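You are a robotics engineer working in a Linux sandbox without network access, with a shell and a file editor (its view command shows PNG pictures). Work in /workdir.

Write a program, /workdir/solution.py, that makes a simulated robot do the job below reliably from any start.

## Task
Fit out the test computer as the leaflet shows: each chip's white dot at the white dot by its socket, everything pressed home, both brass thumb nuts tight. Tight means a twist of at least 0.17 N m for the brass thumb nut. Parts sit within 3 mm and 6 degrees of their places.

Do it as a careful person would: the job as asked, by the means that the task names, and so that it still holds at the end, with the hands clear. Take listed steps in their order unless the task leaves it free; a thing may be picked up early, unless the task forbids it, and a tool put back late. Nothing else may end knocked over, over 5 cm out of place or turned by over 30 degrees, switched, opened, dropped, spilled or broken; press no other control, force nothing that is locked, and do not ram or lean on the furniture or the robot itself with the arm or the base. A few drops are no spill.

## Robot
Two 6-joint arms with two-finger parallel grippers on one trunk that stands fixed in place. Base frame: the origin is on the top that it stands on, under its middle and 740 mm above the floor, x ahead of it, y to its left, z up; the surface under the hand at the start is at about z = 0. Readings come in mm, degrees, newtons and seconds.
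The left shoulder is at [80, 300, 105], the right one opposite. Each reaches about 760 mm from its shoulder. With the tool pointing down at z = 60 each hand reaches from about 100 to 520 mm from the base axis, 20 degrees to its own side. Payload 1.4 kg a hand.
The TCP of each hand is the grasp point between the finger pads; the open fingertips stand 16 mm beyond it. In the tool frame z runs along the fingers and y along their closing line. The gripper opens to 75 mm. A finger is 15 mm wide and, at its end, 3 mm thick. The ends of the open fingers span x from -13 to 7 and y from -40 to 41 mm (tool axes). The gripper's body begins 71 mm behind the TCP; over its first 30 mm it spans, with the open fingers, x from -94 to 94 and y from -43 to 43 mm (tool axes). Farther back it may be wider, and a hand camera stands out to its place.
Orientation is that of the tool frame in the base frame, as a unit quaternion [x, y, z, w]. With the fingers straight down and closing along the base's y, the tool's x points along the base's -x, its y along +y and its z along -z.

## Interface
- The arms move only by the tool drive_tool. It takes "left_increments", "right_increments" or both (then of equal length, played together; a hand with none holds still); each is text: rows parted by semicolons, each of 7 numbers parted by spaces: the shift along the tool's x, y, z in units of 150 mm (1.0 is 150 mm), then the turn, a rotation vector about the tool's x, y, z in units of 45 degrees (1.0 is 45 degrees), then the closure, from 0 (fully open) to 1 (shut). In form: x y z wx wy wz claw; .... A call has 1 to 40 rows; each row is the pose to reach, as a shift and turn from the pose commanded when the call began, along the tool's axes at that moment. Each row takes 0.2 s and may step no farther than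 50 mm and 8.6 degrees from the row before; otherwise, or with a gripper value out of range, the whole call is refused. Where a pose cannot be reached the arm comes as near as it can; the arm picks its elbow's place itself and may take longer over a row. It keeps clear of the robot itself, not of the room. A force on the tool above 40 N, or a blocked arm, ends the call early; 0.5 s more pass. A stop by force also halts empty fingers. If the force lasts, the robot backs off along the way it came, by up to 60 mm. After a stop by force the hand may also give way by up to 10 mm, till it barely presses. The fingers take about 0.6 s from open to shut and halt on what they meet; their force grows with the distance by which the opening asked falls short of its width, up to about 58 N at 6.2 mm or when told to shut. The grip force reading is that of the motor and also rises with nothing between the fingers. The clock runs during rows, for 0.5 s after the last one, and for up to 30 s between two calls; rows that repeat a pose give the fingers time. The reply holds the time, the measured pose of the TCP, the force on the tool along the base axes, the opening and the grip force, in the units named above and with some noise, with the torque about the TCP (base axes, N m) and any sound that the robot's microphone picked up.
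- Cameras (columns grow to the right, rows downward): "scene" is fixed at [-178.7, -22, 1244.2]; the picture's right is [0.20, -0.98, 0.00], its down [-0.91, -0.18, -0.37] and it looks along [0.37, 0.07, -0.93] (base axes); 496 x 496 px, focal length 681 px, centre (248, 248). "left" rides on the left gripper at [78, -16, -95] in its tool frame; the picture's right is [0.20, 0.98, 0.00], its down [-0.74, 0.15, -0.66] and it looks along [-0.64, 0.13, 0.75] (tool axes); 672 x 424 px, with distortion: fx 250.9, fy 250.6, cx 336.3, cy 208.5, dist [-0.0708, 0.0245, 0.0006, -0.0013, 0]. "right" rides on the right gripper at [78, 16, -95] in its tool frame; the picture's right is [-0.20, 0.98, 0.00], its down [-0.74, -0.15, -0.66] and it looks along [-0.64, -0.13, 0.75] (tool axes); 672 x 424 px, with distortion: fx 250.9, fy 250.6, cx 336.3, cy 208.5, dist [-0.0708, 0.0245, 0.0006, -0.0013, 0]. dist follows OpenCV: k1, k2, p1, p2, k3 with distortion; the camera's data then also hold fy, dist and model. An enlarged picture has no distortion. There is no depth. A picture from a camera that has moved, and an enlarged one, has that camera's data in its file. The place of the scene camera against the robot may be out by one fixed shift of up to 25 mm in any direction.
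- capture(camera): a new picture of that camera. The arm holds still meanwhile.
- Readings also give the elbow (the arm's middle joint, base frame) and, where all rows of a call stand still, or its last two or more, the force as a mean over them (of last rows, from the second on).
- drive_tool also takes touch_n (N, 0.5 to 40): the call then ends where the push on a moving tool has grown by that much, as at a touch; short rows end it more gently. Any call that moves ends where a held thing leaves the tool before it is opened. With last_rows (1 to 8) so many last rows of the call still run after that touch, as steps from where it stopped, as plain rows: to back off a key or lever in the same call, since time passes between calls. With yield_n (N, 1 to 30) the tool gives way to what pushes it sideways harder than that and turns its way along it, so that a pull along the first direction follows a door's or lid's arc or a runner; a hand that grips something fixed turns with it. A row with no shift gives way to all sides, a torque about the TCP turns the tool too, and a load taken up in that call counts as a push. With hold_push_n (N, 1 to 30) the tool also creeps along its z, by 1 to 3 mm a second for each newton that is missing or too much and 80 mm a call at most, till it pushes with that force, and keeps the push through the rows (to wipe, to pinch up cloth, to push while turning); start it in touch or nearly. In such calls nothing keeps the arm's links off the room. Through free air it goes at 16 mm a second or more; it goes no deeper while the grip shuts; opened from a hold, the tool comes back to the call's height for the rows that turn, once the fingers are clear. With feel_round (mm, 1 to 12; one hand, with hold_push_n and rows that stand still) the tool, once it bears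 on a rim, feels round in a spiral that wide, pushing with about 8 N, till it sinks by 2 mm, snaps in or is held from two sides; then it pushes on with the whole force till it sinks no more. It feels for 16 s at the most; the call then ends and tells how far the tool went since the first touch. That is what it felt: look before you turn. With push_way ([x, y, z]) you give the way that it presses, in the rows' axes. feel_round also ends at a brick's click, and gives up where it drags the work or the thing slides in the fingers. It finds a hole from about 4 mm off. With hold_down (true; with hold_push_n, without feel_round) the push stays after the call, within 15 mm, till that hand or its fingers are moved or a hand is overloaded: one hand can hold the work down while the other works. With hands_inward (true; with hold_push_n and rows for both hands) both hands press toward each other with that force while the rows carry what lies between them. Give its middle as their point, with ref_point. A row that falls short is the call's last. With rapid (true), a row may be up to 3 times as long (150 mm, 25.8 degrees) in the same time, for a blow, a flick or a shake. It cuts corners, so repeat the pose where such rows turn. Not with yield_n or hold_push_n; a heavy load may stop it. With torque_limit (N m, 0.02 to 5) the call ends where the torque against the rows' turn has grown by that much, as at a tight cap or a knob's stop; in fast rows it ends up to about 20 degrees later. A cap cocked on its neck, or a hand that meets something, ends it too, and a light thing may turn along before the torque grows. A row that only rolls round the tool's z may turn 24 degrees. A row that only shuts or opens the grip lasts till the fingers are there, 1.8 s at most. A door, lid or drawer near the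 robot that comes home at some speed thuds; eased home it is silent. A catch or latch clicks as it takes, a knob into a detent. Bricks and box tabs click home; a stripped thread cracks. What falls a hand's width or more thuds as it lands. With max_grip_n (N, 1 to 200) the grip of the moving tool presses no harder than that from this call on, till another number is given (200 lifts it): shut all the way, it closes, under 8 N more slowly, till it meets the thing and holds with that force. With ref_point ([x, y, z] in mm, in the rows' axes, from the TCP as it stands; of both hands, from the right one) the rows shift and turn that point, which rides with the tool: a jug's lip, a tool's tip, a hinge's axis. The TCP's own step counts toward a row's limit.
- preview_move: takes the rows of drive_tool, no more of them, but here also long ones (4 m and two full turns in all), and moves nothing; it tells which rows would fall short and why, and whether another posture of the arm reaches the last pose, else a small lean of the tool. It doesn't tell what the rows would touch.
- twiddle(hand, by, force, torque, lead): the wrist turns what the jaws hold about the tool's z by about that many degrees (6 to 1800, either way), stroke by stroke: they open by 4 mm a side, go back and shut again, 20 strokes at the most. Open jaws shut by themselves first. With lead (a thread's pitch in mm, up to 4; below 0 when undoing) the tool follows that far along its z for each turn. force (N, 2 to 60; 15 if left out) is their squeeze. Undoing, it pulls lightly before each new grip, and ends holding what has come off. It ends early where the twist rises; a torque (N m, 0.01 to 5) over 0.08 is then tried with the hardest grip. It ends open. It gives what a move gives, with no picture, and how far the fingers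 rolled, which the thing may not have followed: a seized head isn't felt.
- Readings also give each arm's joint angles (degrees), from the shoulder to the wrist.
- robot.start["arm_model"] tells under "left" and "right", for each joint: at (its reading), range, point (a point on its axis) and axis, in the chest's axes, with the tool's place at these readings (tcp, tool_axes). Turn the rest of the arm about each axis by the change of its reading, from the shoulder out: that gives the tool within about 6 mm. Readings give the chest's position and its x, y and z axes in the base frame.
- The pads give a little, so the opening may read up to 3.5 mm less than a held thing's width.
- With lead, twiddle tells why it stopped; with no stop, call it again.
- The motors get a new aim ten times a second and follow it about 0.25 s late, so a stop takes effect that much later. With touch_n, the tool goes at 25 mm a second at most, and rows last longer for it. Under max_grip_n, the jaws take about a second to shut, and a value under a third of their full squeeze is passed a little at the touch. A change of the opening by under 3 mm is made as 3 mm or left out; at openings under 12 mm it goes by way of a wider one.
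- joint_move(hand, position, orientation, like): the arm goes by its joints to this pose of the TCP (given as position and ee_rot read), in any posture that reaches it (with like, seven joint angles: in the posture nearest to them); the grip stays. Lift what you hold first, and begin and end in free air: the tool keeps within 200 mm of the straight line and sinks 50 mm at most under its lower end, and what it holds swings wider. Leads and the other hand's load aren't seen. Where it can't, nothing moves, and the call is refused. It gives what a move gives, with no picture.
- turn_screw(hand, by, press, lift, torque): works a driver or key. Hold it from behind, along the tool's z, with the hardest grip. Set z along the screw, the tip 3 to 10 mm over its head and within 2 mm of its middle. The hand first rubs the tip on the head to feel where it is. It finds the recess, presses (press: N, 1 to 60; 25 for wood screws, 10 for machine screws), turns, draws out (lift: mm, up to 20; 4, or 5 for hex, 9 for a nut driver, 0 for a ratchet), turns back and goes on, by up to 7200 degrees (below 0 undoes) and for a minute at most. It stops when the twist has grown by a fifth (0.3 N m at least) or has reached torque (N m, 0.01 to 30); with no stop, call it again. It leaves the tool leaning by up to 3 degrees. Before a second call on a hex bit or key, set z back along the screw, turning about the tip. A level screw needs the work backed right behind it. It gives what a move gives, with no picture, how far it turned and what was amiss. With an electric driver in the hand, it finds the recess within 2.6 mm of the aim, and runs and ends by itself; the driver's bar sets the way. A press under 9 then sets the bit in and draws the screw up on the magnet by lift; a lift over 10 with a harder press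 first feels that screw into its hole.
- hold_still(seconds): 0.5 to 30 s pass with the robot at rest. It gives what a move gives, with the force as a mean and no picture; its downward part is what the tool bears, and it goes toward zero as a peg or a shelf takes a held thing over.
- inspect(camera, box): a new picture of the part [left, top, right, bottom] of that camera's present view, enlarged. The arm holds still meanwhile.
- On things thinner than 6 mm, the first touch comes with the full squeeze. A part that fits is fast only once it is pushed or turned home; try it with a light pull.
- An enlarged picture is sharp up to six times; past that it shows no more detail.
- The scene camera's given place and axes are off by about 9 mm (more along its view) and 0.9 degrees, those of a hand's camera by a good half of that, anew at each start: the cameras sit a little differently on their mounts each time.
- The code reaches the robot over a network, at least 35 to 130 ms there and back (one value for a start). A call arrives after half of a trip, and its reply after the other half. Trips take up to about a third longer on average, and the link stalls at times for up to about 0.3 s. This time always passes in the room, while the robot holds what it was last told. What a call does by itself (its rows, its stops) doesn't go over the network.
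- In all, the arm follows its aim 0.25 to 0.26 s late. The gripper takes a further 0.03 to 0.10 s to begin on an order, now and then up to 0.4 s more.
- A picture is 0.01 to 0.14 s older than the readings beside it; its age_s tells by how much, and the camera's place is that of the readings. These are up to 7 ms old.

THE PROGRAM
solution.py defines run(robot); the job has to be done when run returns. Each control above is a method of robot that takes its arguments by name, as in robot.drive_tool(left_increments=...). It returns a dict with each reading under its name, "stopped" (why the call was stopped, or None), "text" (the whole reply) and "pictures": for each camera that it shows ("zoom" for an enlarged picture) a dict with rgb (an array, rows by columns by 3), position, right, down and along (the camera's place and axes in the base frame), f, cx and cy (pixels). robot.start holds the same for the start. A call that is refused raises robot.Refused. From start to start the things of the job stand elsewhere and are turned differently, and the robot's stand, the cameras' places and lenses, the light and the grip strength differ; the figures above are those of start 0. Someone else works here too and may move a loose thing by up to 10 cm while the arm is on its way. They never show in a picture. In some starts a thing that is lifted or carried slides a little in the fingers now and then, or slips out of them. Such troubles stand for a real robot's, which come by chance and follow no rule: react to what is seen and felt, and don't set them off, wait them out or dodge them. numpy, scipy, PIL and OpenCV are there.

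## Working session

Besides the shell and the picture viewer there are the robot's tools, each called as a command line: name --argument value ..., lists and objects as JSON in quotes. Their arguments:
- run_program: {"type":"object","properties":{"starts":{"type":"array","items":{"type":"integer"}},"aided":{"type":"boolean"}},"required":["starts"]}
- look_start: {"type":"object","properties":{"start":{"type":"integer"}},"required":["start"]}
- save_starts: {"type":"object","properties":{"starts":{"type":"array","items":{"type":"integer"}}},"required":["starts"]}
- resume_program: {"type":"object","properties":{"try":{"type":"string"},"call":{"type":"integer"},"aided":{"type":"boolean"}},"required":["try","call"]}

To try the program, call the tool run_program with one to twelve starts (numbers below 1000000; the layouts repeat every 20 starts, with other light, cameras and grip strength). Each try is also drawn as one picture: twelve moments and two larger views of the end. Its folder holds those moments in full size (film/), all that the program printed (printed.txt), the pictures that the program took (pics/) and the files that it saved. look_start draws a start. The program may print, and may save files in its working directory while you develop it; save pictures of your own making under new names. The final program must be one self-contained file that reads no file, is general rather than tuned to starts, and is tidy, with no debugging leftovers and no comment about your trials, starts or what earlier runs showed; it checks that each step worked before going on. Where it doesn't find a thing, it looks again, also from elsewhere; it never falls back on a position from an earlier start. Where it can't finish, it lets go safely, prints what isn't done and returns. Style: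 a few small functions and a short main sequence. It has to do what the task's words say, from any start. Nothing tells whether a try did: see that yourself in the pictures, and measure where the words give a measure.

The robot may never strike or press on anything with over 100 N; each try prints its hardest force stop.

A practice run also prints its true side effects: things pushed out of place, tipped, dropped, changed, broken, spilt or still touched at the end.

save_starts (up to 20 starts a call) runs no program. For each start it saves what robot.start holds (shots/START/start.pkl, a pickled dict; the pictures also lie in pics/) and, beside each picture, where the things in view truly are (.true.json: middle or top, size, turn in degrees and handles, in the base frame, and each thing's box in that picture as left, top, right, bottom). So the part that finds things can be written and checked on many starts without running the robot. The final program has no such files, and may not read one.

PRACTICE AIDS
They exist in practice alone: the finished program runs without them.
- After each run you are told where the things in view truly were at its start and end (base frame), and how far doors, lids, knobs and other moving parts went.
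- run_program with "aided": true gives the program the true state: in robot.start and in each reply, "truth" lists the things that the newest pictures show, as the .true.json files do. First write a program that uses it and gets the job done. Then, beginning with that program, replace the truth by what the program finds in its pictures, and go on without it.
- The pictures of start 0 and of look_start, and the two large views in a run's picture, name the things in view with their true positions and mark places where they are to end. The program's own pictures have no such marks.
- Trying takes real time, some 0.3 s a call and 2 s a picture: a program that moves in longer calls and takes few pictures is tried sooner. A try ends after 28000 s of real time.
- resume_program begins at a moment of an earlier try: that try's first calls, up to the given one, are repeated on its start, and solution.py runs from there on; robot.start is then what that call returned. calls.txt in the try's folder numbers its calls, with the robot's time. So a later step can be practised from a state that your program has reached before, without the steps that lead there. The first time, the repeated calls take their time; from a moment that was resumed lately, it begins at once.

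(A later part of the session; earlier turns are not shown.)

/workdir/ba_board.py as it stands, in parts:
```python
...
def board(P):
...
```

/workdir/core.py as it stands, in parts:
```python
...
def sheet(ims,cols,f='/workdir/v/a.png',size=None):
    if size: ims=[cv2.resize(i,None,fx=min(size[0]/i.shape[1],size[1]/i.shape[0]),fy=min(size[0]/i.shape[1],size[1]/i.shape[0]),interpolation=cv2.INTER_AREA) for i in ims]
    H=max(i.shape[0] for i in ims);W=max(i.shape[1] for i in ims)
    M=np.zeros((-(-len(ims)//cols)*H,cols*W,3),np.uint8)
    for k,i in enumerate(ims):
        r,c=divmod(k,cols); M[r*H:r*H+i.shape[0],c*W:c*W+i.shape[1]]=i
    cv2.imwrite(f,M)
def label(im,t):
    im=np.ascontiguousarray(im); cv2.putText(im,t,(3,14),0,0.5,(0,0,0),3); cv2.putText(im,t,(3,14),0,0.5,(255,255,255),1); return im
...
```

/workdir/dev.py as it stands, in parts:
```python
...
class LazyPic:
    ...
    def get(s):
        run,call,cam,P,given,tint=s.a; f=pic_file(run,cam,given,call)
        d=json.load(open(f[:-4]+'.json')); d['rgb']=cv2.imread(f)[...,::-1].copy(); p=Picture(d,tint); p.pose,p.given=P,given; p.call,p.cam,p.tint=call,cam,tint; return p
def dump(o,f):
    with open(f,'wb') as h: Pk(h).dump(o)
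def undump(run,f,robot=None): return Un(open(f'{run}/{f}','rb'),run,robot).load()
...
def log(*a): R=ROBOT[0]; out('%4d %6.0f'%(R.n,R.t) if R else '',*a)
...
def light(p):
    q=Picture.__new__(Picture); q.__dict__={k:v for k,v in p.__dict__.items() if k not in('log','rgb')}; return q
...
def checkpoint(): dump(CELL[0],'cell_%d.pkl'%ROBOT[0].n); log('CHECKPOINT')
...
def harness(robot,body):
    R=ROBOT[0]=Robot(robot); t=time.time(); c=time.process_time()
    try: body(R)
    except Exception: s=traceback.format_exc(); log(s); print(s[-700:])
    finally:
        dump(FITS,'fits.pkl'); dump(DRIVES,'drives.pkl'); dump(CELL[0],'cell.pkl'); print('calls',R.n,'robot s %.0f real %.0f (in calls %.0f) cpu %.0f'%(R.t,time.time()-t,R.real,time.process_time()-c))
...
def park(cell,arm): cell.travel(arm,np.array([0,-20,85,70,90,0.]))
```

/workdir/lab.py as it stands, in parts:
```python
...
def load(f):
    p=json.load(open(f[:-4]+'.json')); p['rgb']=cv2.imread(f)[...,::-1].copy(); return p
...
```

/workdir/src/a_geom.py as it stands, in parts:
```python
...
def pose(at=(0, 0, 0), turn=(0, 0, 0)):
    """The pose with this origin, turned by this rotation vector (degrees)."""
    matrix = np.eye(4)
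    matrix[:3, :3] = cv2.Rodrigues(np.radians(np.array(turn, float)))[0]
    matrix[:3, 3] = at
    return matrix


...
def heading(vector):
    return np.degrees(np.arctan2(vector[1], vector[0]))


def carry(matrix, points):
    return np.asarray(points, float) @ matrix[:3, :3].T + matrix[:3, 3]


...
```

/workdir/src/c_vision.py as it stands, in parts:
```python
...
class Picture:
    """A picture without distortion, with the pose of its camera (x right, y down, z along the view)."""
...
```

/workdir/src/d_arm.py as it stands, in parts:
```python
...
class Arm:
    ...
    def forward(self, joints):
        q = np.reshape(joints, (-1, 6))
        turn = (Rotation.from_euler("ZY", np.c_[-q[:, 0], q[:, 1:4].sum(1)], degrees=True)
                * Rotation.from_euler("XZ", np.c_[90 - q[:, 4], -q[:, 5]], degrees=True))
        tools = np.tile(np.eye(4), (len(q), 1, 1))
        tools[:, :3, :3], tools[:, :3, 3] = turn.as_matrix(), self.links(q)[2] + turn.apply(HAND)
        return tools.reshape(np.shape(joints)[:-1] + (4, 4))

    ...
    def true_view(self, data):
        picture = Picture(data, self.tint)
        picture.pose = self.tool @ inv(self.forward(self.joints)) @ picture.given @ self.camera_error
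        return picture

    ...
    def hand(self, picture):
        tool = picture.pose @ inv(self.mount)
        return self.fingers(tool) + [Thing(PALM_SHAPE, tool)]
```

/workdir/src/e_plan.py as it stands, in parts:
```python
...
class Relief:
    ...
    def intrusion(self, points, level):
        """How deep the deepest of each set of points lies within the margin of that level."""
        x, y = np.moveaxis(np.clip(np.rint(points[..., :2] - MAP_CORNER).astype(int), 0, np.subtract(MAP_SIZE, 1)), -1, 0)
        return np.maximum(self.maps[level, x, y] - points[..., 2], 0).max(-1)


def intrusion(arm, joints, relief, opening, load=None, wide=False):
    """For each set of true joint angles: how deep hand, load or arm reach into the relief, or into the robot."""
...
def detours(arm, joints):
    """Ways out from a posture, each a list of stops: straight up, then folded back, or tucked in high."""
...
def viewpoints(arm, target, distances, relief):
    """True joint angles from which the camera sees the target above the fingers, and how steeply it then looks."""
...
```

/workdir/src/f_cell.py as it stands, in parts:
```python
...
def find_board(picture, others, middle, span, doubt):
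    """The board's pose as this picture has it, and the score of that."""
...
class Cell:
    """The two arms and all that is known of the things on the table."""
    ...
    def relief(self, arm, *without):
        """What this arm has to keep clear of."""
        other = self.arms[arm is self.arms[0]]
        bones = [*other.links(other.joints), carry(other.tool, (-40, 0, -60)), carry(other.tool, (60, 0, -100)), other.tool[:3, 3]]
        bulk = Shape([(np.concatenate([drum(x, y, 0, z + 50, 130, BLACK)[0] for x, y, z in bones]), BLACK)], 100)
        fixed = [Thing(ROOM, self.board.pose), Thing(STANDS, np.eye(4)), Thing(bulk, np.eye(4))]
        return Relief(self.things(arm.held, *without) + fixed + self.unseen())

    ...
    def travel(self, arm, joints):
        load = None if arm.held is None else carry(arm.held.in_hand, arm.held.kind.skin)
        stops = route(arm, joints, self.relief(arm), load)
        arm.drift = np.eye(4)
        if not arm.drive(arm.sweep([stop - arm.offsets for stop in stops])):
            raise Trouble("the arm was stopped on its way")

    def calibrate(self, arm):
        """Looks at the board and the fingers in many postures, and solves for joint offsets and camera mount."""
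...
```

```bash
cd /workdir; cat > t22.py <<'E'
from dev import *
B=pickle.load(open('boards.pkl','rb'))
for i in range(20):
    st=pickle.load(open(f'shots/{i}/start.pkl','rb')); t=time.time()
    s,P=find_board(Picture(st['pictures']['scene']),[],(300,100),450,(10,10,.3,.1,.1,4))
    print(i,'%.2f'%s,P[:2,3].round(),round(heading(P[:,0])),'%.1fs'%(time.time()-t),st['left_position'],st['right_position'])
print(np.array(st['arm_model']['left']['range']))
E
python t22.py; cat runs/036_start6/log.txt | head -30; ls runs/036_start6
```

```text
0 0.86 [294.  35.] -90 0.2s [396.3, 296.7, 117.1] [396.5, -296.5, 121.9]
1 0.35 [310. 346.] -90 1.8s [396.9, 296.7, 117.0] [397.5, -296.8, 122.2]
2 0.73 [300. 203.] -90 0.2s [396.1, 296.7, 118.0] [393.5, -296.8, 123.6]
3 0.45 [319. 324.] -90 1.6s [397.1, 296.9, 116.3] [396.1, -296.8, 121.7]
4 0.73 [321.  29.] -89 0.2s [396.8, 296.4, 117.1] [396.6, -297.0, 121.9]
5 0.74 [320.  10.] -91 0.2s [393.4, 296.6, 119.7] [397.4, -296.8, 122.1]
6 0.74 [323.  36.] -89 0.2s [396.5, 296.7, 117.6] [397.5, -297.1, 122.3]
7 0.85 [298.  47.] -88 0.2s [395.9, 297.1, 117.6] [396.7, -296.4, 122.3]
8 0.71 [305. 214.] -90 0.2s [160.6, 541.3, 118.8] [397.0, -297.0, 123.0]
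9 0.53 [311.  25.] -89 1.6s [393.8, 296.7, 111.7] [397.9, -296.8, 124.6]
10 0.57 [323. 351.] -89 2.4s [396.2, 296.7, 117.2] [396.8, -296.7, 122.2]
11 0.59 [279. 137.] -90 3.1s [399.1, 296.9, 116.1] [394.6, -296.5, 123.0]
12 0.59 [305.  15.] -90 2.7s [395.3, 296.8, 117.2] [396.6, -296.9, 121.9]
13 0.77 [315.  46.] -90 0.1s [396.6, 296.6, 117.1] [398.5, -297.2, 121.8]
14 0.43 [321. 296.] -89 2.6s [396.9, 296.7, 116.9] [396.8, -296.5, 121.8]
15 0.42 [324. 320.] -89 1.4s [396.9, 296.6, 117.0] [395.9, -296.5, 122.6]
16 0.69 [308.  28.] -89 0.2s [394.5, 297.2, 117.5] [396.7, -296.4, 122.1]
17 0.54 [326. 187.] -89 2.6s [397.0, 296.7, 117.1] [396.4, -296.7, 121.9]
18 0.37 [323. 349.] -90 1.2s [397.8, 296.6, 109.7] [397.3, -296.7, 121.9]
19 0.47 [292. 293.] -90 1.5s [396.4, 296.8, 120.7] [393.2, -296.5, 125.9]
[[-148.  173.]
 [ -88.  118.]
 [   0.    0.]
 [   2.  175.]
 [ -88.   88.]
 [   2.  178.]
 [-118.  118.]]
  71    160    fit#0 sight BOARD 0.80 n=739 [-1.7 -0.4 -0.5 -0.1  0.3 -0.1] 0.2s
  71    160    fit#1 see_held fuse 0.55 n=58 [ 1.2  0.6  0.8 -0.2  0.   0. ] 0.1s
  71    160    fit#2 see_held fuse 0.91 n=58 [ 1.2  0.2  2.5 -0.6 -3.1 -0.2] 0.0s
  71    160 SLID 0.5490684083744054 0.9078210480187459
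  74    166 6 17.803170523731797 [-0.8  0.7 -1.1] 18.6 [([224.0, 15.0, 25.0], [17.0, 33.0], -89.0, 52), ([151.0, 112.0, 3.0], [0.0, 5.0], 65.0, 90)]
  75    167 9 13.411216481547765 [-1.8  1.1  0.3] 18.6 [([227.0, 14.0, 25.0], [16.0, 33.0], -90.0, 51), ([151.0, 112.0, 3.0], [0.0, 5.0], 65.0, 90)]
  76    168 12 12.94317305588924 [-3.7  1.6 -0.6] 18.6 [([228.0, 14.0, 25.0], [17.0, 33.0], -90.0, 50), ([151.0, 112.0, 3.0], [0.0, 5.0], 65.0, 90)]
  77    170 15 12.75808596053193 [-3.9  1.6  0.5] 18.6 [([228.0, 14.0, 25.0], [17.0, 33.0], -90.0, 50), ([151.0, 112.0, 3.0], [0.0, 5.0], 65.0, 90)]
  78    171 18 12.275926224603007 [-4.   0.2  2.3] 18.6 [([228.0, 14.0, 25.0], [17.0, 33.0], -90.0, 48), ([151.0, 112.0, 3.0], [0.0, 5.0], 65.0, 90)]
  79    172 21 11.809361658361384 [-5.1  0.9  0.2] 18.6 [([228.0, 14.0, 25.0], [17.0, 34.0], -90.0, 46), ([151.0, 112.0, 3.0], [0.0, 5.0], 65.0, 90)]
  80    174 24 9.897344322854783 [-4.   2.1 -0.6] 18.7 [([229.0, 15.0, 26.0], [17.0, 35.0], -90.0, 37), ([151.0, 112.0, 3.0], [0.0, 5.0], 65.0, 90)]
  81    175 27 5.678293352467321 [-3.5  1.   0.8] 18.7 [([231.0, 15.0, 27.0], [17.0, 37.0], -90.0, 22), ([151.0, 112.0, 3.0], [0.0, 5.0], 65.0, 90)]
  82    176 30 0.5984944309047471 [-3.6  1.4 -0.9] 18.7 [([234.0, 14.0, 28.0], [19.0, 38.0], -90.0, 4), ([151.0, 112.0, 3.0], [0.0, 5.0], 65.0, 90)]
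  84    180 [([234.0, 15.0, 28.0], [18.0, 38.0], -90.0, 5), ([151.0, 112.0, 3.0], [0.0, 5.0], 65.0, 90)] [ 0.  -0.6 -0.3]
  85    180    fit#3 sight BOARD 0.80 n=667 [-0.3 -0.6  0.2 -0.1  0.1 -0.1] 0.1s
  85    180    fit#4 stand_up FUSE 0.79 n=137 [ 0.4  1.   0.8  1.1 -5.9  0.1] 0.3s
  85    180    fit#5 stand_up FUSE 0.80 n=128 [  1.2   1.    0.7   0.8 -20.9  -0. ] 0.0s
  85    180    fit#6 stand_up FUSE 0.79 n=136 [-0.4  1.   0.7  1.3  9.   0.2] 0.2s
  85    180    fit#7 stand_up FUSE 0.76 n=135 [-1.1  1.   0.4  1.5 24.   0.4] 0.2s
  85    180 stood -7.288993862131756 [-1.82  0.23 -1.98 -0.71 -7.29 -0.31]
  86    182 CHECKPOINT
  87    182    fit#8 sight BOARD 0.81 n=717 [-0.9 -0.1 -0.1  0.1  0.1 -0.1] 0.2s
  87    182    fit#9 see_held fuse 0.79 n=136 [-0.   0.  -0.2  0.3 -0.   0.2] 0.0s
  87    182    fit#10 see_held fuse 0.80 n=133 [ 0.3  0.1 -0.7  0.2  0.2  0.1] 0.4s
  87    182 miss [ 6.65 -0.31 -2.26 -1.02  6.81 -0.56] in hand [-0.    0.   -0.15  0.25 -0.01  0.2 ]
  90    187    fit#11 sight BOARD 0.84 n=540 [ 0.3  1.4 -0.1  0.   0.   0.2] 0.1s
  90    187    fit#12 see_held fuse 0.71 n=136 [-0.   0.3 -0.1  0.1 -0.1  0.2] 0.1s
  90    187    fit#13 see_held fuse 0.72 n=133 [ 0.1  0.4 -0.4  0.4 -0.1  0.3] 0.3s
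  90    187 miss [ 0.25  0.91 -0.64  0.17 -0.1   0.18] in hand [-0.03  0.32 -0.13  0.14 -0.08  0.22]
  92    189    fit#14 sight BOARD 0.87 n=536 [ 0.  -0.2  0.1 -0.  -0.   0. ] 0.1s
calls.txt
cell.pkl
cell_86.pkl
cell_92.pkl
drives.pkl
film
film.png
fits.pkl
log.txt
pics
printed.txt
solution.py
```

```bash
cd /workdir; cat > solution.py <<'E'
import sys; sys.path.insert(0,'/workdir')
from dev import *
TARGETS=((-220,0),(230,0),(-260,130),(120,150),(-40,-190),(-270,-200),(-280,-320),(200,-230))
def body(robot):
    cell=Cell(robot); cell.board.pose=find_board(cell.scene,[],(300,100),450,(10,10,.3,.1,.1,4))[1]
    left,right=cell.arms
    park(cell,right); cell.calibrate(left); checkpoint()
    W=[]; relief=cell.relief(left)
    for u,v in TARGETS:
        target=carry(cell.board.pose,(u,v,0)); J,st=viewpoints(left,target,(260,330,420),relief)
        if not len(J): log('no view',u,v); continue
        d=norm((left.forward(J)@left.mount)[:,:3,3]-target,axis=1)
        k=np.argmax(st-abs(d-300)/600-abs(J-left.joints).mean(1)/500)
        try: cell.travel(left,J[k])
        except Trouble as e: log(e); continue
        p=left.true_view(robot.inspect(camera='left',box=[0,0,672,424])['pictures']['zoom']); log('view',u,v,J[k],st[k],d[k])
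        W.append((light(p),left.hand(p),robot.truth,left.joints))
    dump(W,'wide.pkl'); print(cell.board.pose[:2,3],left.offsets)
def run(robot): harness(robot,body)
E
```

```text
(no output)
```

run_program --starts '[0,1,2,3,4,5,6,7,8,9]' --aided true

```text
start 0: the program ran to its end; ended at 80 s after 37 calls; force stops 0; side effects: none; picture: runs/037_start0/film.png
truly, at the start (base frame, mm): card clamp bar middle [471.0, 128.0, 4.0], turned -160.0 degrees; processor chip middle [260.0, 240.0, 16.0], turned -68.0 degrees; video chip middle [328.0, 312.0, 16.0], turned 112.0 degrees; test rom chip middle [232.0, 308.0, 16.0], turned 112.0 degrees; test rom chip middle [276.0, 319.0, 16.0], turned -68.0 degrees; clock chip middle [338.0, 227.0, 9.0], turned 161.0 degrees; heat sink middle [466.0, 234.0, 6.0], turned -108.0 degrees; blade fuse middle [135.0, 266.0, 3.0], turned -176.0 degrees; blade fuse middle [367.0, 178.0, 3.0], turned -164.0 degrees; memory module middle [184.0, -258.0, 20.0], turned -79.0 degrees; memory module middle [211.0, -252.0, 20.0], turned -79.0 degrees; memory module middle [239.0, -247.0, 20.0], turned -79.0 degrees; memory module middle [266.0, -242.0, 20.0], turned -79.0 degrees; blue plug-in card middle [335.0, -229.0, 41.0], turned -79.0 degrees; yellow plug-in card middle [368.0, -222.0, 41.0], turned -79.0 degrees; red plug-in card middle [301.0, -235.0, 41.0], turned -79.0 degrees
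truly, at the end (base frame, mm): card clamp bar middle [471.0, 128.0, 4.0], turned -160.0 degrees; processor chip middle [260.0, 240.0, 16.0], turned -68.0 degrees; video chip middle [328.0, 312.0, 16.0], turned 112.0 degrees; test rom chip middle [232.0, 308.0, 16.0], turned 112.0 degrees; test rom chip middle [276.0, 319.0, 16.0], turned -68.0 degrees; clock chip middle [338.0, 227.0, 9.0], turned 161.0 degrees; heat sink middle [466.0, 234.0, 6.0], turned -108.0 degrees; blade fuse middle [367.0, 178.0, 3.0], turned -164.0 degrees; memory module middle [184.0, -258.0, 20.0], turned -79.0 degrees; memory module middle [211.0, -252.0, 20.0], turned -79.0 degrees; memory module middle [239.0, -247.0, 20.0], turned -79.0 degrees; memory module middle [266.0, -242.0, 20.0], turned -79.0 degrees; blue plug-in card middle [335.0, -229.0, 41.0], turned -79.0 degrees; yellow plug-in card middle [368.0, -222.0, 41.0], turned -79.0 degrees; red plug-in card middle [301.0, -235.0, 41.0], turned -79.0 degrees; brass thumb nut middle [447.0, -80.0, 7.0], turned 8.0 degrees
[320.36  26.84] [-0.    0.49 -0.77 -0.72 -1.16 -3.95]
calls 37 robot s 80 real 71 (in calls 46) cpu 10

start 1: the program ran to its end; ended at 99 s after 42 calls; force stops 0; side effects: none; picture: runs/037_start1/film.png
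truly, at the start (base frame, mm): card clamp bar middle [478.0, 422.0, 4.0], turned 16.0 degrees; processor chip middle [226.0, 520.0, 16.0], turned -89.0 degrees; video chip middle [315.0, 562.0, 16.0], turned 91.0 degrees; test rom chip middle [225.0, 594.0, 16.0], turned 91.0 degrees; test rom chip middle [270.0, 588.0, 16.0], turned -89.0 degrees; clock chip middle [271.0, 520.0, 18.0], turned -89.0 degrees; heat sink middle [453.0, 664.0, 6.0], turned -21.0 degrees; blade fuse middle [290.0, 693.0, 3.0], turned 10.0 degrees; blade fuse middle [359.0, 486.0, 6.0], turned 92.0 degrees; memory module middle [157.0, 103.0, 20.0], turned -97.0 degrees; memory module middle [185.0, 100.0, 20.0], turned -97.0 degrees; memory module middle [212.0, 97.0, 20.0], turned -97.0 degrees; memory module middle [240.0, 94.0, 20.0], turned -97.0 degrees; blue plug-in card middle [309.0, 86.0, 41.0], turned -97.0 degrees; yellow plug-in card middle [343.0, 82.0, 41.0], turned -97.0 degrees; red plug-in card middle [276.0, 90.0, 41.0], turned -97.0 degrees
truly, at the end (base frame, mm): card clamp bar middle [478.0, 422.0, 4.0], turned 16.0 degrees; processor chip middle [226.0, 520.0, 16.0], turned -89.0 degrees; video chip middle [315.0, 562.0, 16.0], turned 91.0 degrees; test rom chip middle [225.0, 594.0, 16.0], turned 91.0 degrees; test rom chip middle [270.0, 588.0, 16.0], turned -89.0 degrees; clock chip middle [271.0, 520.0, 18.0], turned -89.0 degrees; heat sink middle [453.0, 664.0, 6.0], turned -21.0 degrees; blade fuse middle [290.0, 693.0, 3.0], turned 10.0 degrees; blade fuse middle [359.0, 486.0, 6.0], turned 92.0 degrees; memory module middle [157.0, 103.0, 20.0], turned -97.0 degrees; memory module middle [185.0, 100.0, 20.0], turned -97.0 degrees; memory module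 middle [212.0, 97.0, 20.0], turned -97.0 degrees; memory module middle [240.0, 94.0, 20.0], turned -97.0 degrees; blue plug-in card middle [309.0, 86.0, 41.0], turned -97.0 degrees; yellow plug-in card middle [343.0, 82.0, 41.0], turned -97.0 degrees; red plug-in card middle [276.0, 90.0, 41.0], turned -97.0 degrees
[307.59 333.16] [-0.   -0.06  0.06  1.6   0.86 -1.16]
calls 42 robot s 99 real 66 (in calls 45) cpu 11

start 2: the program ran to its end; ended at 103 s after 41 calls; force stops 0; side effects: none; picture: runs/037_start2/film.png
truly, at the start (base frame, mm): card clamp bar middle [479.0, 227.0, 4.0], turned -16.0 degrees; processor chip middle [255.0, 386.0, 16.0], turned -83.0 degrees; video chip middle [340.0, 438.0, 16.0], turned 97.0 degrees; test rom chip middle [246.0, 459.0, 16.0], turned 97.0 degrees; test rom chip middle [292.0, 458.0, 16.0], turned -83.0 degrees; clock chip middle [300.0, 390.0, 18.0], turned -83.0 degrees; heat sink middle [81.0, 447.0, 6.0], turned 29.0 degrees; blade fuse middle [146.0, 128.0, 3.0], turned 146.0 degrees; blade fuse middle [358.0, 357.0, 3.0], turned 45.0 degrees; memory module middle [158.0, -41.0, 20.0], turned -96.0 degrees; memory module middle [186.0, -44.0, 20.0], turned -96.0 degrees; memory module middle [214.0, -47.0, 20.0], turned -96.0 degrees; memory module middle [242.0, -50.0, 20.0], turned -96.0 degrees; blue plug-in card middle [311.0, -57.0, 41.0], turned -96.0 degrees; yellow plug-in card middle [345.0, -61.0, 41.0], turned -96.0 degrees; red plug-in card middle [277.0, -54.0, 41.0], turned -96.0 degrees
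truly, at the end (base frame, mm): card clamp bar middle [479.0, 227.0, 4.0], turned -16.0 degrees; processor chip middle [255.0, 386.0, 16.0], turned -83.0 degrees; video chip middle [340.0, 438.0, 16.0], turned 97.0 degrees; test rom chip middle [246.0, 459.0, 16.0], turned 97.0 degrees; test rom chip middle [292.0, 458.0, 16.0], turned -83.0 degrees; clock chip middle [300.0, 390.0, 18.0], turned -83.0 degrees; blade fuse middle [146.0, 128.0, 3.0], turned 146.0 degrees; blade fuse middle [358.0, 357.0, 3.0], turned 45.0 degrees; memory module middle [158.0, -41.0, 20.0], turned -96.0 degrees; memory module middle [186.0, -44.0, 20.0], turned -96.0 degrees; memory module middle [214.0, -47.0, 20.0], turned -96.0 degrees; memory module middle [242.0, -50.0, 20.0], turned -96.0 degrees; blue plug-in card middle [311.0, -57.0, 41.0], turned -96.0 degrees; yellow plug-in card middle [345.0, -61.0, 41.0], turned -96.0 degrees; red plug-in card middle [277.0, -54.0, 41.0], turned -96.0 degrees; brass thumb nut middle [466.0, 114.0, 7.0], turned 24.0 degrees
[321.57 173.48] [ 0.   -0.11 -0.1  -1.91 -2.12  0.73]
calls 41 robot s 103 real 60 (in calls 42) cpu 12

start 3: the program ran to its end; ended at 99 s after 42 calls; force stops 0; side effects: none; picture: runs/037_start3/film.png
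truly, at the start (base frame, mm): card clamp bar middle [488.0, 53.0, 4.0], turned 132.0 degrees; processor chip middle [203.0, 541.0, 16.0], turned -102.0 degrees; video chip middle [299.0, 563.0, 16.0], turned 78.0 degrees; test rom chip middle [217.0, 614.0, 16.0], turned 78.0 degrees; test rom chip middle [260.0, 598.0, 16.0], turned -102.0 degrees; clock chip middle [246.0, 531.0, 18.0], turned -102.0 degrees; heat sink middle [456.0, 429.0, 6.0], turned -64.0 degrees; blade fuse middle [165.0, 352.0, 3.0], turned -64.0 degrees; blade fuse middle [437.0, 571.0, 3.0], turned -161.0 degrees; memory module middle [164.0, 63.0, 20.0], turned -83.0 degrees; memory module middle [191.0, 67.0, 20.0], turned -83.0 degrees; memory module middle [219.0, 70.0, 20.0], turned -83.0 degrees; memory module middle [247.0, 74.0, 20.0], turned -83.0 degrees; blue plug-in card middle [316.0, 83.0, 41.0], turned -83.0 degrees; yellow plug-in card middle [350.0, 87.0, 41.0], turned -83.0 degrees; red plug-in card middle [282.0, 79.0, 41.0], turned -83.0 degrees
truly, at the end (base frame, mm): card clamp bar middle [488.0, 53.0, 4.0], turned 132.0 degrees; processor chip middle [203.0, 541.0, 16.0], turned -102.0 degrees; video chip middle [299.0, 563.0, 16.0], turned 78.0 degrees; test rom chip middle [217.0, 614.0, 16.0], turned 78.0 degrees; test rom chip middle [260.0, 598.0, 16.0], turned -102.0 degrees; clock chip middle [246.0, 531.0, 18.0], turned -102.0 degrees; heat sink middle [456.0, 429.0, 6.0], turned -64.0 degrees; blade fuse middle [165.0, 352.0, 3.0], turned -64.0 degrees; blade fuse middle [437.0, 571.0, 3.0], turned -161.0 degrees; memory module middle [164.0, 63.0, 20.0], turned -83.0 degrees; memory module middle [191.0, 67.0, 20.0], turned -83.0 degrees; memory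 module middle [219.0, 70.0, 20.0], turned -83.0 degrees; memory module middle [247.0, 74.0, 20.0], turned -83.0 degrees; blue plug-in card middle [316.0, 83.0, 41.0], turned -83.0 degrees; yellow plug-in card middle [350.0, 87.0, 41.0], turned -83.0 degrees; red plug-in card middle [282.0, 79.0, 41.0], turned -83.0 degrees
[311.12 332.99] [ 0.    0.06 -0.17  1.08  1.11 -0.07]
calls 42 robot s 99 real 69 (in calls 44) cpu 11

start 4: the program ran to its end; ended at 80 s after 39 calls; force stops 0; side effects: none; picture: runs/037_start4/film.png
truly, at the start (base frame, mm): card clamp bar middle [463.0, 92.0, 4.0], turned 8.0 degrees; processor chip middle [235.0, 256.0, 16.0], turned -101.0 degrees; video chip middle [331.0, 280.0, 16.0], turned 79.0 degrees; test rom chip middle [249.0, 329.0, 16.0], turned 79.0 degrees; test rom chip middle [292.0, 314.0, 16.0], turned -101.0 degrees; clock chip middle [279.0, 247.0, 18.0], turned -101.0 degrees; heat sink middle [532.0, 330.0, 6.0], turned -73.0 degrees; blade fuse middle [467.0, 247.0, 3.0], turned 121.0 degrees; blade fuse middle [155.0, 254.0, 3.0], turned -51.0 degrees; memory module middle [189.0, -211.0, 20.0], turned -85.0 degrees; memory module middle [217.0, -209.0, 20.0], turned -85.0 degrees; memory module middle [245.0, -207.0, 20.0], turned -85.0 degrees; memory module middle [273.0, -204.0, 20.0], turned -85.0 degrees; blue plug-in card middle [342.0, -199.0, 41.0], turned -85.0 degrees; yellow plug-in card middle [376.0, -196.0, 41.0], turned -85.0 degrees; red plug-in card middle [308.0, -201.0, 41.0], turned -85.0 degrees
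truly, at the end (base frame, mm): card clamp bar middle [463.0, 92.0, 4.0], turned 8.0 degrees; video chip middle [331.0, 280.0, 16.0], turned 79.0 degrees; test rom chip middle [249.0, 329.0, 16.0], turned 79.0 degrees; test rom chip middle [292.0, 314.0, 16.0], turned -101.0 degrees; heat sink middle [532.0, 330.0, 6.0], turned -73.0 degrees; blade fuse middle [467.0, 247.0, 3.0], turned 121.0 degrees; memory module middle [189.0, -211.0, 20.0], turned -85.0 degrees; memory module middle [217.0, -209.0, 20.0], turned -85.0 degrees; memory module middle [245.0, -207.0, 20.0], turned -85.0 degrees; memory module middle [273.0, -204.0, 20.0], turned -85.0 degrees; blue plug-in card middle [342.0, -199.0, 41.0], turned -85.0 degrees; yellow plug-in card middle [376.0, -196.0, 41.0], turned -85.0 degrees; red plug-in card middle [308.0, -201.0, 41.0], turned -85.0 degrees; brass thumb nut middle [467.0, -89.0, 7.0], turned -80.0 degrees; brass thumb nut middle [460.0, -153.0, 7.0], turned 114.0 degrees; card holder middle [286.0, -203.0, 11.0], turned -85.0 degrees
[313.77  27.86] [-0.    0.42 -0.52  1.1   0.19  2.18]
calls 39 robot s 80 real 67 (in calls 47) cpu 8

start 5: the program ran to its end; ended at 17 s after 9 calls; force stops 0; side effects: none; picture: runs/037_start5/film.png
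truly, at the start (base frame, mm): card clamp bar middle [464.0, 65.0, 4.0], turned -12.0 degrees; processor chip middle [233.0, 273.0, 16.0], turned -97.0 degrees; video chip middle [328.0, 302.0, 16.0], turned 83.0 degrees; test rom chip middle [243.0, 346.0, 16.0], turned 83.0 degrees; test rom chip middle [287.0, 334.0, 16.0], turned -97.0 degrees; clock chip middle [278.0, 266.0, 18.0], turned -97.0 degrees; heat sink middle [487.0, 285.0, 6.0], turned -128.0 degrees; blade fuse middle [489.0, 213.0, 3.0], turned 84.0 degrees; blade fuse middle [86.0, 84.0, 3.0], turned 151.0 degrees; memory module middle [269.0, -258.0, 20.0], turned -74.0 degrees; memory module middle [295.0, -251.0, 20.0], turned -74.0 degrees; memory module middle [322.0, -243.0, 20.0], turned -74.0 degrees; memory module middle [349.0, -235.0, 20.0], turned -74.0 degrees; blue plug-in card middle [416.0, -216.0, 41.0], turned -74.0 degrees; yellow plug-in card middle [449.0, -206.0, 41.0], turned -74.0 degrees; red plug-in card middle [384.0, -225.0, 41.0], turned -74.0 degrees
truly, at the end (base frame, mm): card clamp bar middle [464.0, 65.0, 4.0], turned -12.0 degrees; processor chip middle [233.0, 273.0, 16.0], turned -97.0 degrees; video chip middle [328.0, 302.0, 16.0], turned 83.0 degrees; test rom chip middle [243.0, 346.0, 16.0], turned 83.0 degrees; test rom chip middle [287.0, 334.0, 16.0], turned -97.0 degrees; clock chip middle [278.0, 266.0, 18.0], turned -97.0 degrees; heat sink middle [487.0, 285.0, 6.0], turned -128.0 degrees; blade fuse middle [489.0, 213.0, 3.0], turned 84.0 degrees; blade fuse middle [86.0, 84.0, 3.0], turned 151.0 degrees; memory module middle [269.0, -258.0, 20.0], turned -74.0 degrees; memory module middle [295.0, -251.0, 20.0], turned -74.0 degrees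; memory module middle [322.0, -243.0, 20.0], turned -74.0 degrees; memory module middle [349.0, -235.0, 20.0], turned -74.0 degrees; blue plug-in card middle [416.0, -216.0, 41.0], turned -74.0 degrees; yellow plug-in card middle [449.0, -206.0, 41.0], turned -74.0 degrees; red plug-in card middle [384.0, -225.0, 41.0], turned -74.0 degrees
Traceback (most recent call last):
  File "/workdir/dev.py", line 111, in harness
    try: body(R)
         ~~~~^^^
  File "solution.py", line 7, in body
    park(cell,right); cell.calibrate(left); checkpoint()
                      ~~~~~~~~~~~~~~^^^^^^
  File "/workdir/all.py", line 796, in calibrate
  File "/workdir/all.py", line 780, in travel
  File "/workdir/dev.py", line 88, in route
    try: return _route(arm,goal,relief,load)
                ~~~~~~^^^^^^^^^^^^^^^^^^^^^^
  File "/workdir/all.py", line 707, in route
core.Trouble: there is no clear way

calls 9 robot s 17 real 20 (in calls 12) cpu 4

start 6: the program ran to its end; ended at 79 s after 39 calls; force stops 0; side effects: none; picture: runs/037_start6/film.png
truly, at the start (base frame, mm): card clamp bar middle [451.0, 63.0, 4.0], turned 2.0 degrees; processor chip middle [203.0, 226.0, 16.0], turned -93.0 degrees; video chip middle [295.0, 262.0, 16.0], turned 87.0 degrees; test rom chip middle [207.0, 300.0, 16.0], turned 87.0 degrees; test rom chip middle [251.0, 290.0, 16.0], turned -93.0 degrees; clock chip middle [248.0, 222.0, 18.0], turned -93.0 degrees; heat sink middle [459.0, 330.0, 6.0], turned 49.0 degrees; blade fuse middle [147.0, 27.0, 3.0], turned 143.0 degrees; blade fuse middle [151.0, 112.0, 3.0], turned 65.0 degrees; memory module middle [146.0, -208.0, 20.0], turned -89.0 degrees; memory module middle [174.0, -208.0, 20.0], turned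 -89.0 degrees; memory module middle [202.0, -208.0, 20.0], turned -89.0 degrees; memory module middle [230.0, -208.0, 20.0], turned -89.0 degrees; blue plug-in card middle [300.0, -207.0, 41.0], turned -89.0 degrees; yellow plug-in card middle [334.0, -207.0, 41.0], turned -89.0 degrees; red plug-in card middle [266.0, -207.0, 41.0], turned -89.0 degrees
truly, at the end (base frame, mm): card clamp bar middle [451.0, 63.0, 4.0], turned 2.0 degrees; processor chip middle [203.0, 226.0, 16.0], turned -93.0 degrees; video chip middle [295.0, 262.0, 16.0], turned 87.0 degrees; test rom chip middle [207.0, 300.0, 16.0], turned 87.0 degrees; test rom chip middle [251.0, 290.0, 16.0], turned -93.0 degrees; clock chip middle [248.0, 222.0, 18.0], turned -93.0 degrees; heat sink middle [459.0, 330.0, 6.0], turned 49.0 degrees; blade fuse middle [147.0, 27.0, 3.0], turned 143.0 degrees; memory module middle [146.0, -208.0, 20.0], turned -89.0 degrees; memory module middle [174.0, -208.0, 20.0], turned -89.0 degrees; memory module middle [202.0, -208.0, 20.0], turned -89.0 degrees; memory module middle [230.0, -208.0, 20.0], turned -89.0 degrees; blue plug-in card middle [300.0, -207.0, 41.0], turned -89.0 degrees; yellow plug-in card middle [334.0, -207.0, 41.0], turned -89.0 degrees; red plug-in card middle [266.0, -207.0, 41.0], turned -89.0 degrees; brass thumb nut middle [456.0, -52.0, 7.0], turned -144.0 degrees
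[319.92  24.36] [ 0.    0.47 -0.4  -0.92 -1.74  1.11]
calls 39 robot s 79 real 67 (in calls 45) cpu 9

start 7: the program ran to its end; ended at 83 s after 39 calls; force stops 0; side effects: none; picture: runs/037_start7/film.png
truly, at the start (base frame, mm): card clamp bar middle [471.0, 41.0, 4.0], turned -23.0 degrees; processor chip middle [243.0, 260.0, 16.0], turned -87.0 degrees; video chip middle [331.0, 305.0, 16.0], turned 93.0 degrees; test rom chip middle [240.0, 334.0, 16.0], turned 93.0 degrees; test rom chip middle [285.0, 329.0, 16.0], turned -87.0 degrees; clock chip middle [312.0, 244.0, 19.0], turned 154.0 degrees; heat sink middle [475.0, 259.0, 6.0], turned 94.0 degrees; blade fuse middle [180.0, 313.0, 3.0], turned -113.0 degrees; blade fuse middle [92.0, 89.0, 3.0], turned 68.0 degrees; memory module middle [202.0, -192.0, 20.0], turned -98.0 degrees; memory module middle [230.0, -195.0, 20.0], turned -98.0 degrees; memory module middle [257.0, -199.0, 20.0], turned -98.0 degrees; memory module middle [285.0, -203.0, 20.0], turned -98.0 degrees; blue plug-in card middle [354.0, -212.0, 41.0], turned -98.0 degrees; yellow plug-in card middle [388.0, -217.0, 41.0], turned -98.0 degrees; red plug-in card middle [321.0, -208.0, 41.0], turned -98.0 degrees
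truly, at the end (base frame, mm): card clamp bar middle [471.0, 41.0, 4.0], turned -23.0 degrees; processor chip middle [243.0, 260.0, 16.0], turned -87.0 degrees; video chip middle [331.0, 305.0, 16.0], turned 93.0 degrees; clock chip middle [312.0, 244.0, 19.0], turned 154.0 degrees; heat sink middle [475.0, 259.0, 6.0], turned 94.0 degrees; blade fuse middle [180.0, 313.0, 3.0], turned -113.0 degrees; blade fuse middle [92.0, 89.0, 3.0], turned 68.0 degrees; memory module middle [202.0, -192.0, 20.0], turned -98.0 degrees; memory module middle [230.0, -195.0, 20.0], turned -98.0 degrees; memory module middle [257.0, -199.0, 20.0], turned -98.0 degrees; memory module middle [285.0, -203.0, 20.0], turned -98.0 degrees; blue plug-in card middle [354.0, -212.0, 41.0], turned -98.0 degrees; yellow plug-in card middle [388.0, -217.0, 41.0], turned -98.0 degrees; red plug-in card middle [321.0, -208.0, 41.0], turned -98.0 degrees; brass thumb nut middle [490.0, -53.0, 7.0], turned -93.0 degrees; brass thumb nut middle [450.0, -178.0, 7.0], turned -100.0 degrees
[320.66  33.62] [ 0.    0.22 -0.07 -0.58  2.11 -1.41]
calls 39 robot s 83 real 70 (in calls 48) cpu 9

start 8: the program ran to its end; ended at 91 s after 42 calls; force stops 0; side effects: none; picture: runs/037_start8/film.png
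truly, at the start (base frame, mm): card clamp bar middle [472.0, 277.0, 4.0], turned 11.0 degrees; processor chip middle [240.0, 422.0, 16.0], turned -90.0 degrees; video chip middle [330.0, 463.0, 16.0], turned 90.0 degrees; test rom chip middle [240.0, 496.0, 16.0], turned 90.0 degrees; test rom chip middle [285.0, 489.0, 16.0], turned -90.0 degrees; clock chip middle [305.0, 407.0, 12.0], turned 106.0 degrees; heat sink middle [463.0, 471.0, 6.0], turned -91.0 degrees; blade fuse middle [328.0, 574.0, 3.0], turned -137.0 degrees; blade fuse middle [273.0, 568.0, 3.0], turned 95.0 degrees; memory module middle [218.0, -53.0, 20.0], turned -76.0 degrees; memory module middle [245.0, -46.0, 20.0], turned -76.0 degrees; memory module middle [272.0, -40.0, 20.0], turned -76.0 degrees; memory module middle [300.0, -33.0, 20.0], turned -76.0 degrees; blue plug-in card middle [367.0, -17.0, 41.0], turned -76.0 degrees; yellow plug-in card middle [400.0, -9.0, 41.0], turned -76.0 degrees; red plug-in card middle [334.0, -25.0, 41.0], turned -76.0 degrees
truly, at the end (base frame, mm): card clamp bar middle [472.0, 277.0, 4.0], turned 11.0 degrees; processor chip middle [240.0, 422.0, 16.0], turned -90.0 degrees; video chip middle [330.0, 463.0, 16.0], turned 90.0 degrees; test rom chip middle [240.0, 496.0, 16.0], turned 90.0 degrees; test rom chip middle [285.0, 489.0, 16.0], turned -90.0 degrees; clock chip middle [305.0, 407.0, 12.0], turned 106.0 degrees; heat sink middle [463.0, 471.0, 6.0], turned -91.0 degrees; blade fuse middle [328.0, 574.0, 3.0], turned -137.0 degrees; blade fuse middle [273.0, 568.0, 3.0], turned 95.0 degrees; memory module middle [218.0, -53.0, 20.0], turned -76.0 degrees; memory module middle [245.0, -46.0, 20.0], turned -76.0 degrees; memory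 module middle [272.0, -40.0, 20.0], turned -76.0 degrees; memory module middle [300.0, -33.0, 20.0], turned -76.0 degrees; blue plug-in card middle [367.0, -17.0, 41.0], turned -76.0 degrees; yellow plug-in card middle [400.0, -9.0, 41.0], turned -76.0 degrees; red plug-in card middle [334.0, -25.0, 41.0], turned -76.0 degrees
[330.71 234.32] [-0.   -0.16 -0.68 -2.77  2.13 -0.81]
calls 42 robot s 91 real 57 (in calls 43) cpu 9

start 9: the program ran to its end; ended at 76 s after 37 calls; force stops 0; side effects: none; picture: runs/037_start9/film.png
truly, at the start (base frame, mm): card clamp bar middle [466.0, 159.0, 4.0], turned 174.0 degrees; processor chip middle [240.0, 222.0, 16.0], turned -90.0 degrees; video chip middle [330.0, 263.0, 16.0], turned 90.0 degrees; test rom chip middle [240.0, 296.0, 16.0], turned 90.0 degrees; test rom chip middle [285.0, 289.0, 16.0], turned -90.0 degrees; clock chip middle [285.0, 221.0, 18.0], turned -90.0 degrees; heat sink middle [340.0, 380.0, 6.0], turned 10.0 degrees; blade fuse middle [363.0, 181.0, 3.0], turned -69.0 degrees; memory module middle [208.0, -200.0, 20.0], turned -102.0 degrees; memory module middle [235.0, -206.0, 20.0], turned -102.0 degrees; memory module middle [262.0, -211.0, 20.0], turned -102.0 degrees; blue plug-in card middle [331.0, -225.0, 41.0], turned -102.0 degrees; yellow plug-in card middle [364.0, -232.0, 41.0], turned -102.0 degrees; red plug-in card middle [297.0, -219.0, 41.0], turned -102.0 degrees; brass thumb nut middle [456.0, -41.0, 7.0], turned 53.0 degrees; brass thumb nut middle [453.0, -93.0, 7.0], turned -10.0 degrees
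truly, at the end (base frame, mm): card clamp bar middle [466.0, 159.0, 4.0], turned 174.0 degrees; processor chip middle [240.0, 222.0, 16.0], turned -90.0 degrees; video chip middle [330.0, 263.0, 16.0], turned 90.0 degrees; test rom chip middle [240.0, 296.0, 16.0], turned 90.0 degrees; test rom chip middle [285.0, 289.0, 16.0], turned -90.0 degrees; clock chip middle [285.0, 221.0, 18.0], turned -90.0 degrees; heat sink middle [340.0, 380.0, 6.0], turned 10.0 degrees; blade fuse middle [129.0, 319.0, 3.0], turned 87.0 degrees; blade fuse middle [363.0, 181.0, 3.0], turned -69.0 degrees; memory module middle [180.0, -194.0, 20.0], turned -102.0 degrees; memory module middle [208.0, -200.0, 20.0], turned -102.0 degrees; memory module middle [235.0, -206.0, 20.0], turned -102.0 degrees; memory module middle [262.0, -211.0, 20.0], turned -102.0 degrees; blue plug-in card middle [331.0, -225.0, 41.0], turned -102.0 degrees; yellow plug-in card middle [364.0, -232.0, 41.0], turned -102.0 degrees; red plug-in card middle [297.0, -219.0, 41.0], turned -102.0 degrees
[334.44  31.27] [-0.    0.13 -0.64 -3.13  1.67 -1.04]
calls 37 robot s 76 real 62 (in calls 41) cpu 11
```

```bash
cd /workdir; cat runs/037_start5/log.txt; grep -h view runs/037_start0/log.txt runs/037_start1/log.txt; cat > t23.py <<'E'
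from dev import *
import sys
ims=[]
for s in sys.argv[1:]:
    run=f'runs/037_start{s}'; W=undump(run,'wide.pkl')
    ims+=[label(w[0].get().rgb[...,::-1],f'{s}/{k}') for k,w in enumerate(W)]
sheet(ims,4,size=(500,316))
E
python t23.py 0 1
```

```text
   0      0    fit#0 find_board BOARD 0.74 n=468 [ 2.4 -0.3 -0.   0.   0.  -1.1] 0.4s
   4      7    fit#1 find_board BOARD 0.79 n=570 [ 1.6  2.   6.8 -0.4  3.1 -1.9] 0.2s
   4      7    fit#2 sight_board BOARD 0.77 n=519 [-0.  -0.1  0.  -0.1  0.1  0. ] 0.2s
   5      7    fit#3 sight_fingers FINGERS 0.72 n=242 [-5.4 -2.9 10.4 -0.5  0.  -0.3] 1.3s
   8     17    fit#4 sight_board BOARD 0.80 n=708 [ 4.8  0.8  4.4  0.7 -0.8  0.7] 0.8s
   9     17    fit#5 sight_fingers FINGERS 0.84 n=235 [-0.   0.4  0.9  0.2  0.  -0.1] 0.1s
   9     17 NO ROUTE left [ 63.02 -13.91 136.82  35.61 109.57 -93.89] [ 82.85   6.12  90.91  68.7  116.81 103.55]
   9     17 Traceback (most recent call last):
  File "/workdir/dev.py", line 111, in harness
    try: body(R)
         ~~~~^^^
  File "solution.py", line 7, in body
    park(cell,right); cell.calibrate(left); checkpoint()
                      ~~~~~~~~~~~~~~^^^^^^
  File "/workdir/all.py", line 796, in calibrate
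  File "/workdir/all.py", line 780, in travel
  File "/workdir/dev.py", line 88, in route
    try: return _route(arm,goal,relief,load)
                ~~~~~~^^^^^^^^^^^^^^^^^^^^^^
  File "/workdir/all.py", line 707, in route
core.Trouble: there is no clear way

  29     62 view -220 0 [  36.86  -16.59  120.59   70.75  111.39 -104.13] 0.9927051730239055 259.99999999999994
  31     66 view 230 0 [  68.87   19.79   75.27   58.62  103.6  -110.4 ] 0.9000329866830832 330.00000000000006
  33     69 view -260 130 [  19.44   14.24   90.39   71.14  111.61 -101.36] 0.9927051730239056 260.0
  35     72 view 120 150 [  50.41   21.03   73.54   59.47  104.28 -108.97] 0.9000329866830832 329.99999999999994
  35     72 no view -270 -200
  35     72 no view -280 -320
  37     80 view 200 -230 [68.59 26.56 61.22 81.91 62.32 67.21] 0.9656424647300419 330.00000000000006
  30     74 view -220 0 [ -29.17    2.42   88.34   81.68  110.72 -110.56] 0.9920429876213323 330.0
  32     78 view 230 0 [  57.93   -2.47   93.14   84.51  111.49 -102.98] 0.9920429876213323 330.0
  34     83 view -260 130 [ -24.47   34.23   62.     78.01  111.27 -105.55] 0.9920429876213323 260.0
  36     86 view 120 150 [ 28.94  23.88  77.53  78.16 112.   -91.14] 0.9920429876213323 260.0
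  36     86 no view -40 -190
  38     91 view -270 -200 [ -60.75   -4.72   95.22   85.19  111.59 -101.58] 0.9920429876213323 329.9999999999999
  40     93 view -280 -320 [ -84.26   -3.01   93.67   83.66  111.29 -105.33] 0.9920429876213323 329.99999999999994
  42     99 view 200 -230 [ 45.72 -15.37 120.    84.8   70.03  64.05] 0.9920429876213323 260.0
```

View /workdir/v/a.png

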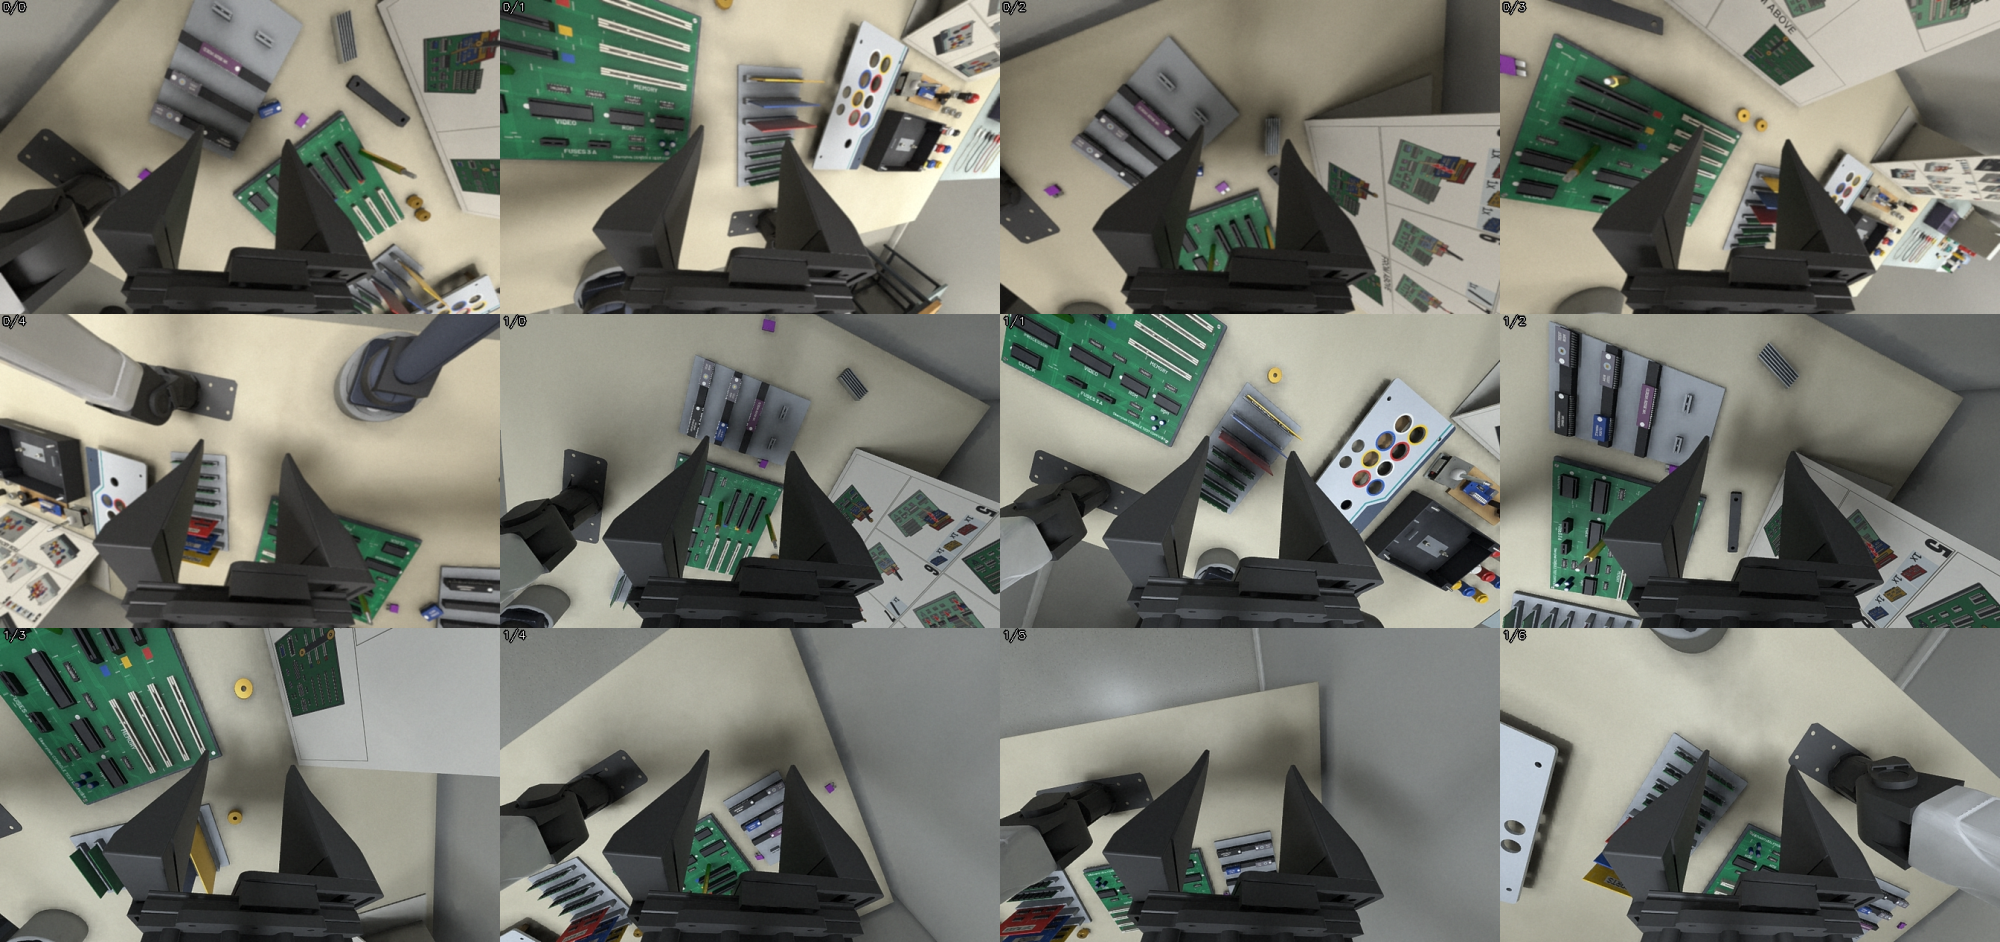

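```bash
cd /workdir; cat > t24.py <<'E'
from dev import *
run='runs/037_start5'; cell=undump(run,'cell.pkl'); arm=cell.arms[0]; R=cell.relief(arm)
a=arm.joints+arm.offsets; b=np.array([ 82.85,6.12,90.91,68.7,116.81,103.55])
print(cell.board.pose[:2,3],arm.offsets,arm.width,arm.opening)
for q in (a,b): print(arm.forward(q)[:3,3],intrusion(arm,q[None],R,75),intrusion(arm,q[None],R,75,None,True))
for q in (a,b):
  for w in detours(arm,q):
    w=[q]+w; print([intrusion(arm,np.linspace(x,y,20),R,20,None,True).max().round() for x,y in zip(w,w[1:])],end=' ')
  print()
x,y=np.r_[a[0],TUCKED,90,0],np.r_[b[0],TUCKED,90,0]
print(intrusion(arm,np.linspace(x,y,10),R,20,None,True),arm.forward(y)[:3,3])
E
python t24.py
```

```text
[333.23  24.31] [-0.    1.04 -1.57 -2.95  0.41  0.54] 44.9 45.0
[271.97  97.58  78.72] [0.] [0.]
[142.25 -60.82 165.42] [0.] [0.]
[np.float64(0.0)] [np.float64(0.0), np.float64(0.0)] [np.float64(0.0), np.float64(0.0)] [np.float64(0.0)] [np.float64(0.0), np.float64(0.0)] [np.float64(0.0), np.float64(0.0)] [np.float64(0.0)] [np.float64(0.0), np.float64(0.0)] [np.float64(0.0), np.float64(0.0)] [np.float64(0.0)] [np.float64(0.0), np.float64(0.0)] [np.float64(0.0), np.float64(0.0)] [np.float64(0.0), np.float64(0.0)] 
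[np.float64(0.0)] [np.float64(0.0), np.float64(658.0)] [np.float64(0.0), np.float64(644.0)] [np.float64(0.0)] [np.float64(0.0), np.float64(639.0)] [np.float64(0.0), np.float64(630.0)] [np.float64(0.0)] [np.float64(0.0), np.float64(607.0)] [np.float64(0.0), np.float64(608.0)] [np.float64(0.0)] [np.float64(0.0), np.float64(492.0)] [np.float64(0.0), np.float64(544.0)] [np.float64(0.0), np.float64(586.0)] 
[0. 0. 0. 0. 0. 0. 0. 0. 0. 0.] [ 93.    36.95 310.04]
```

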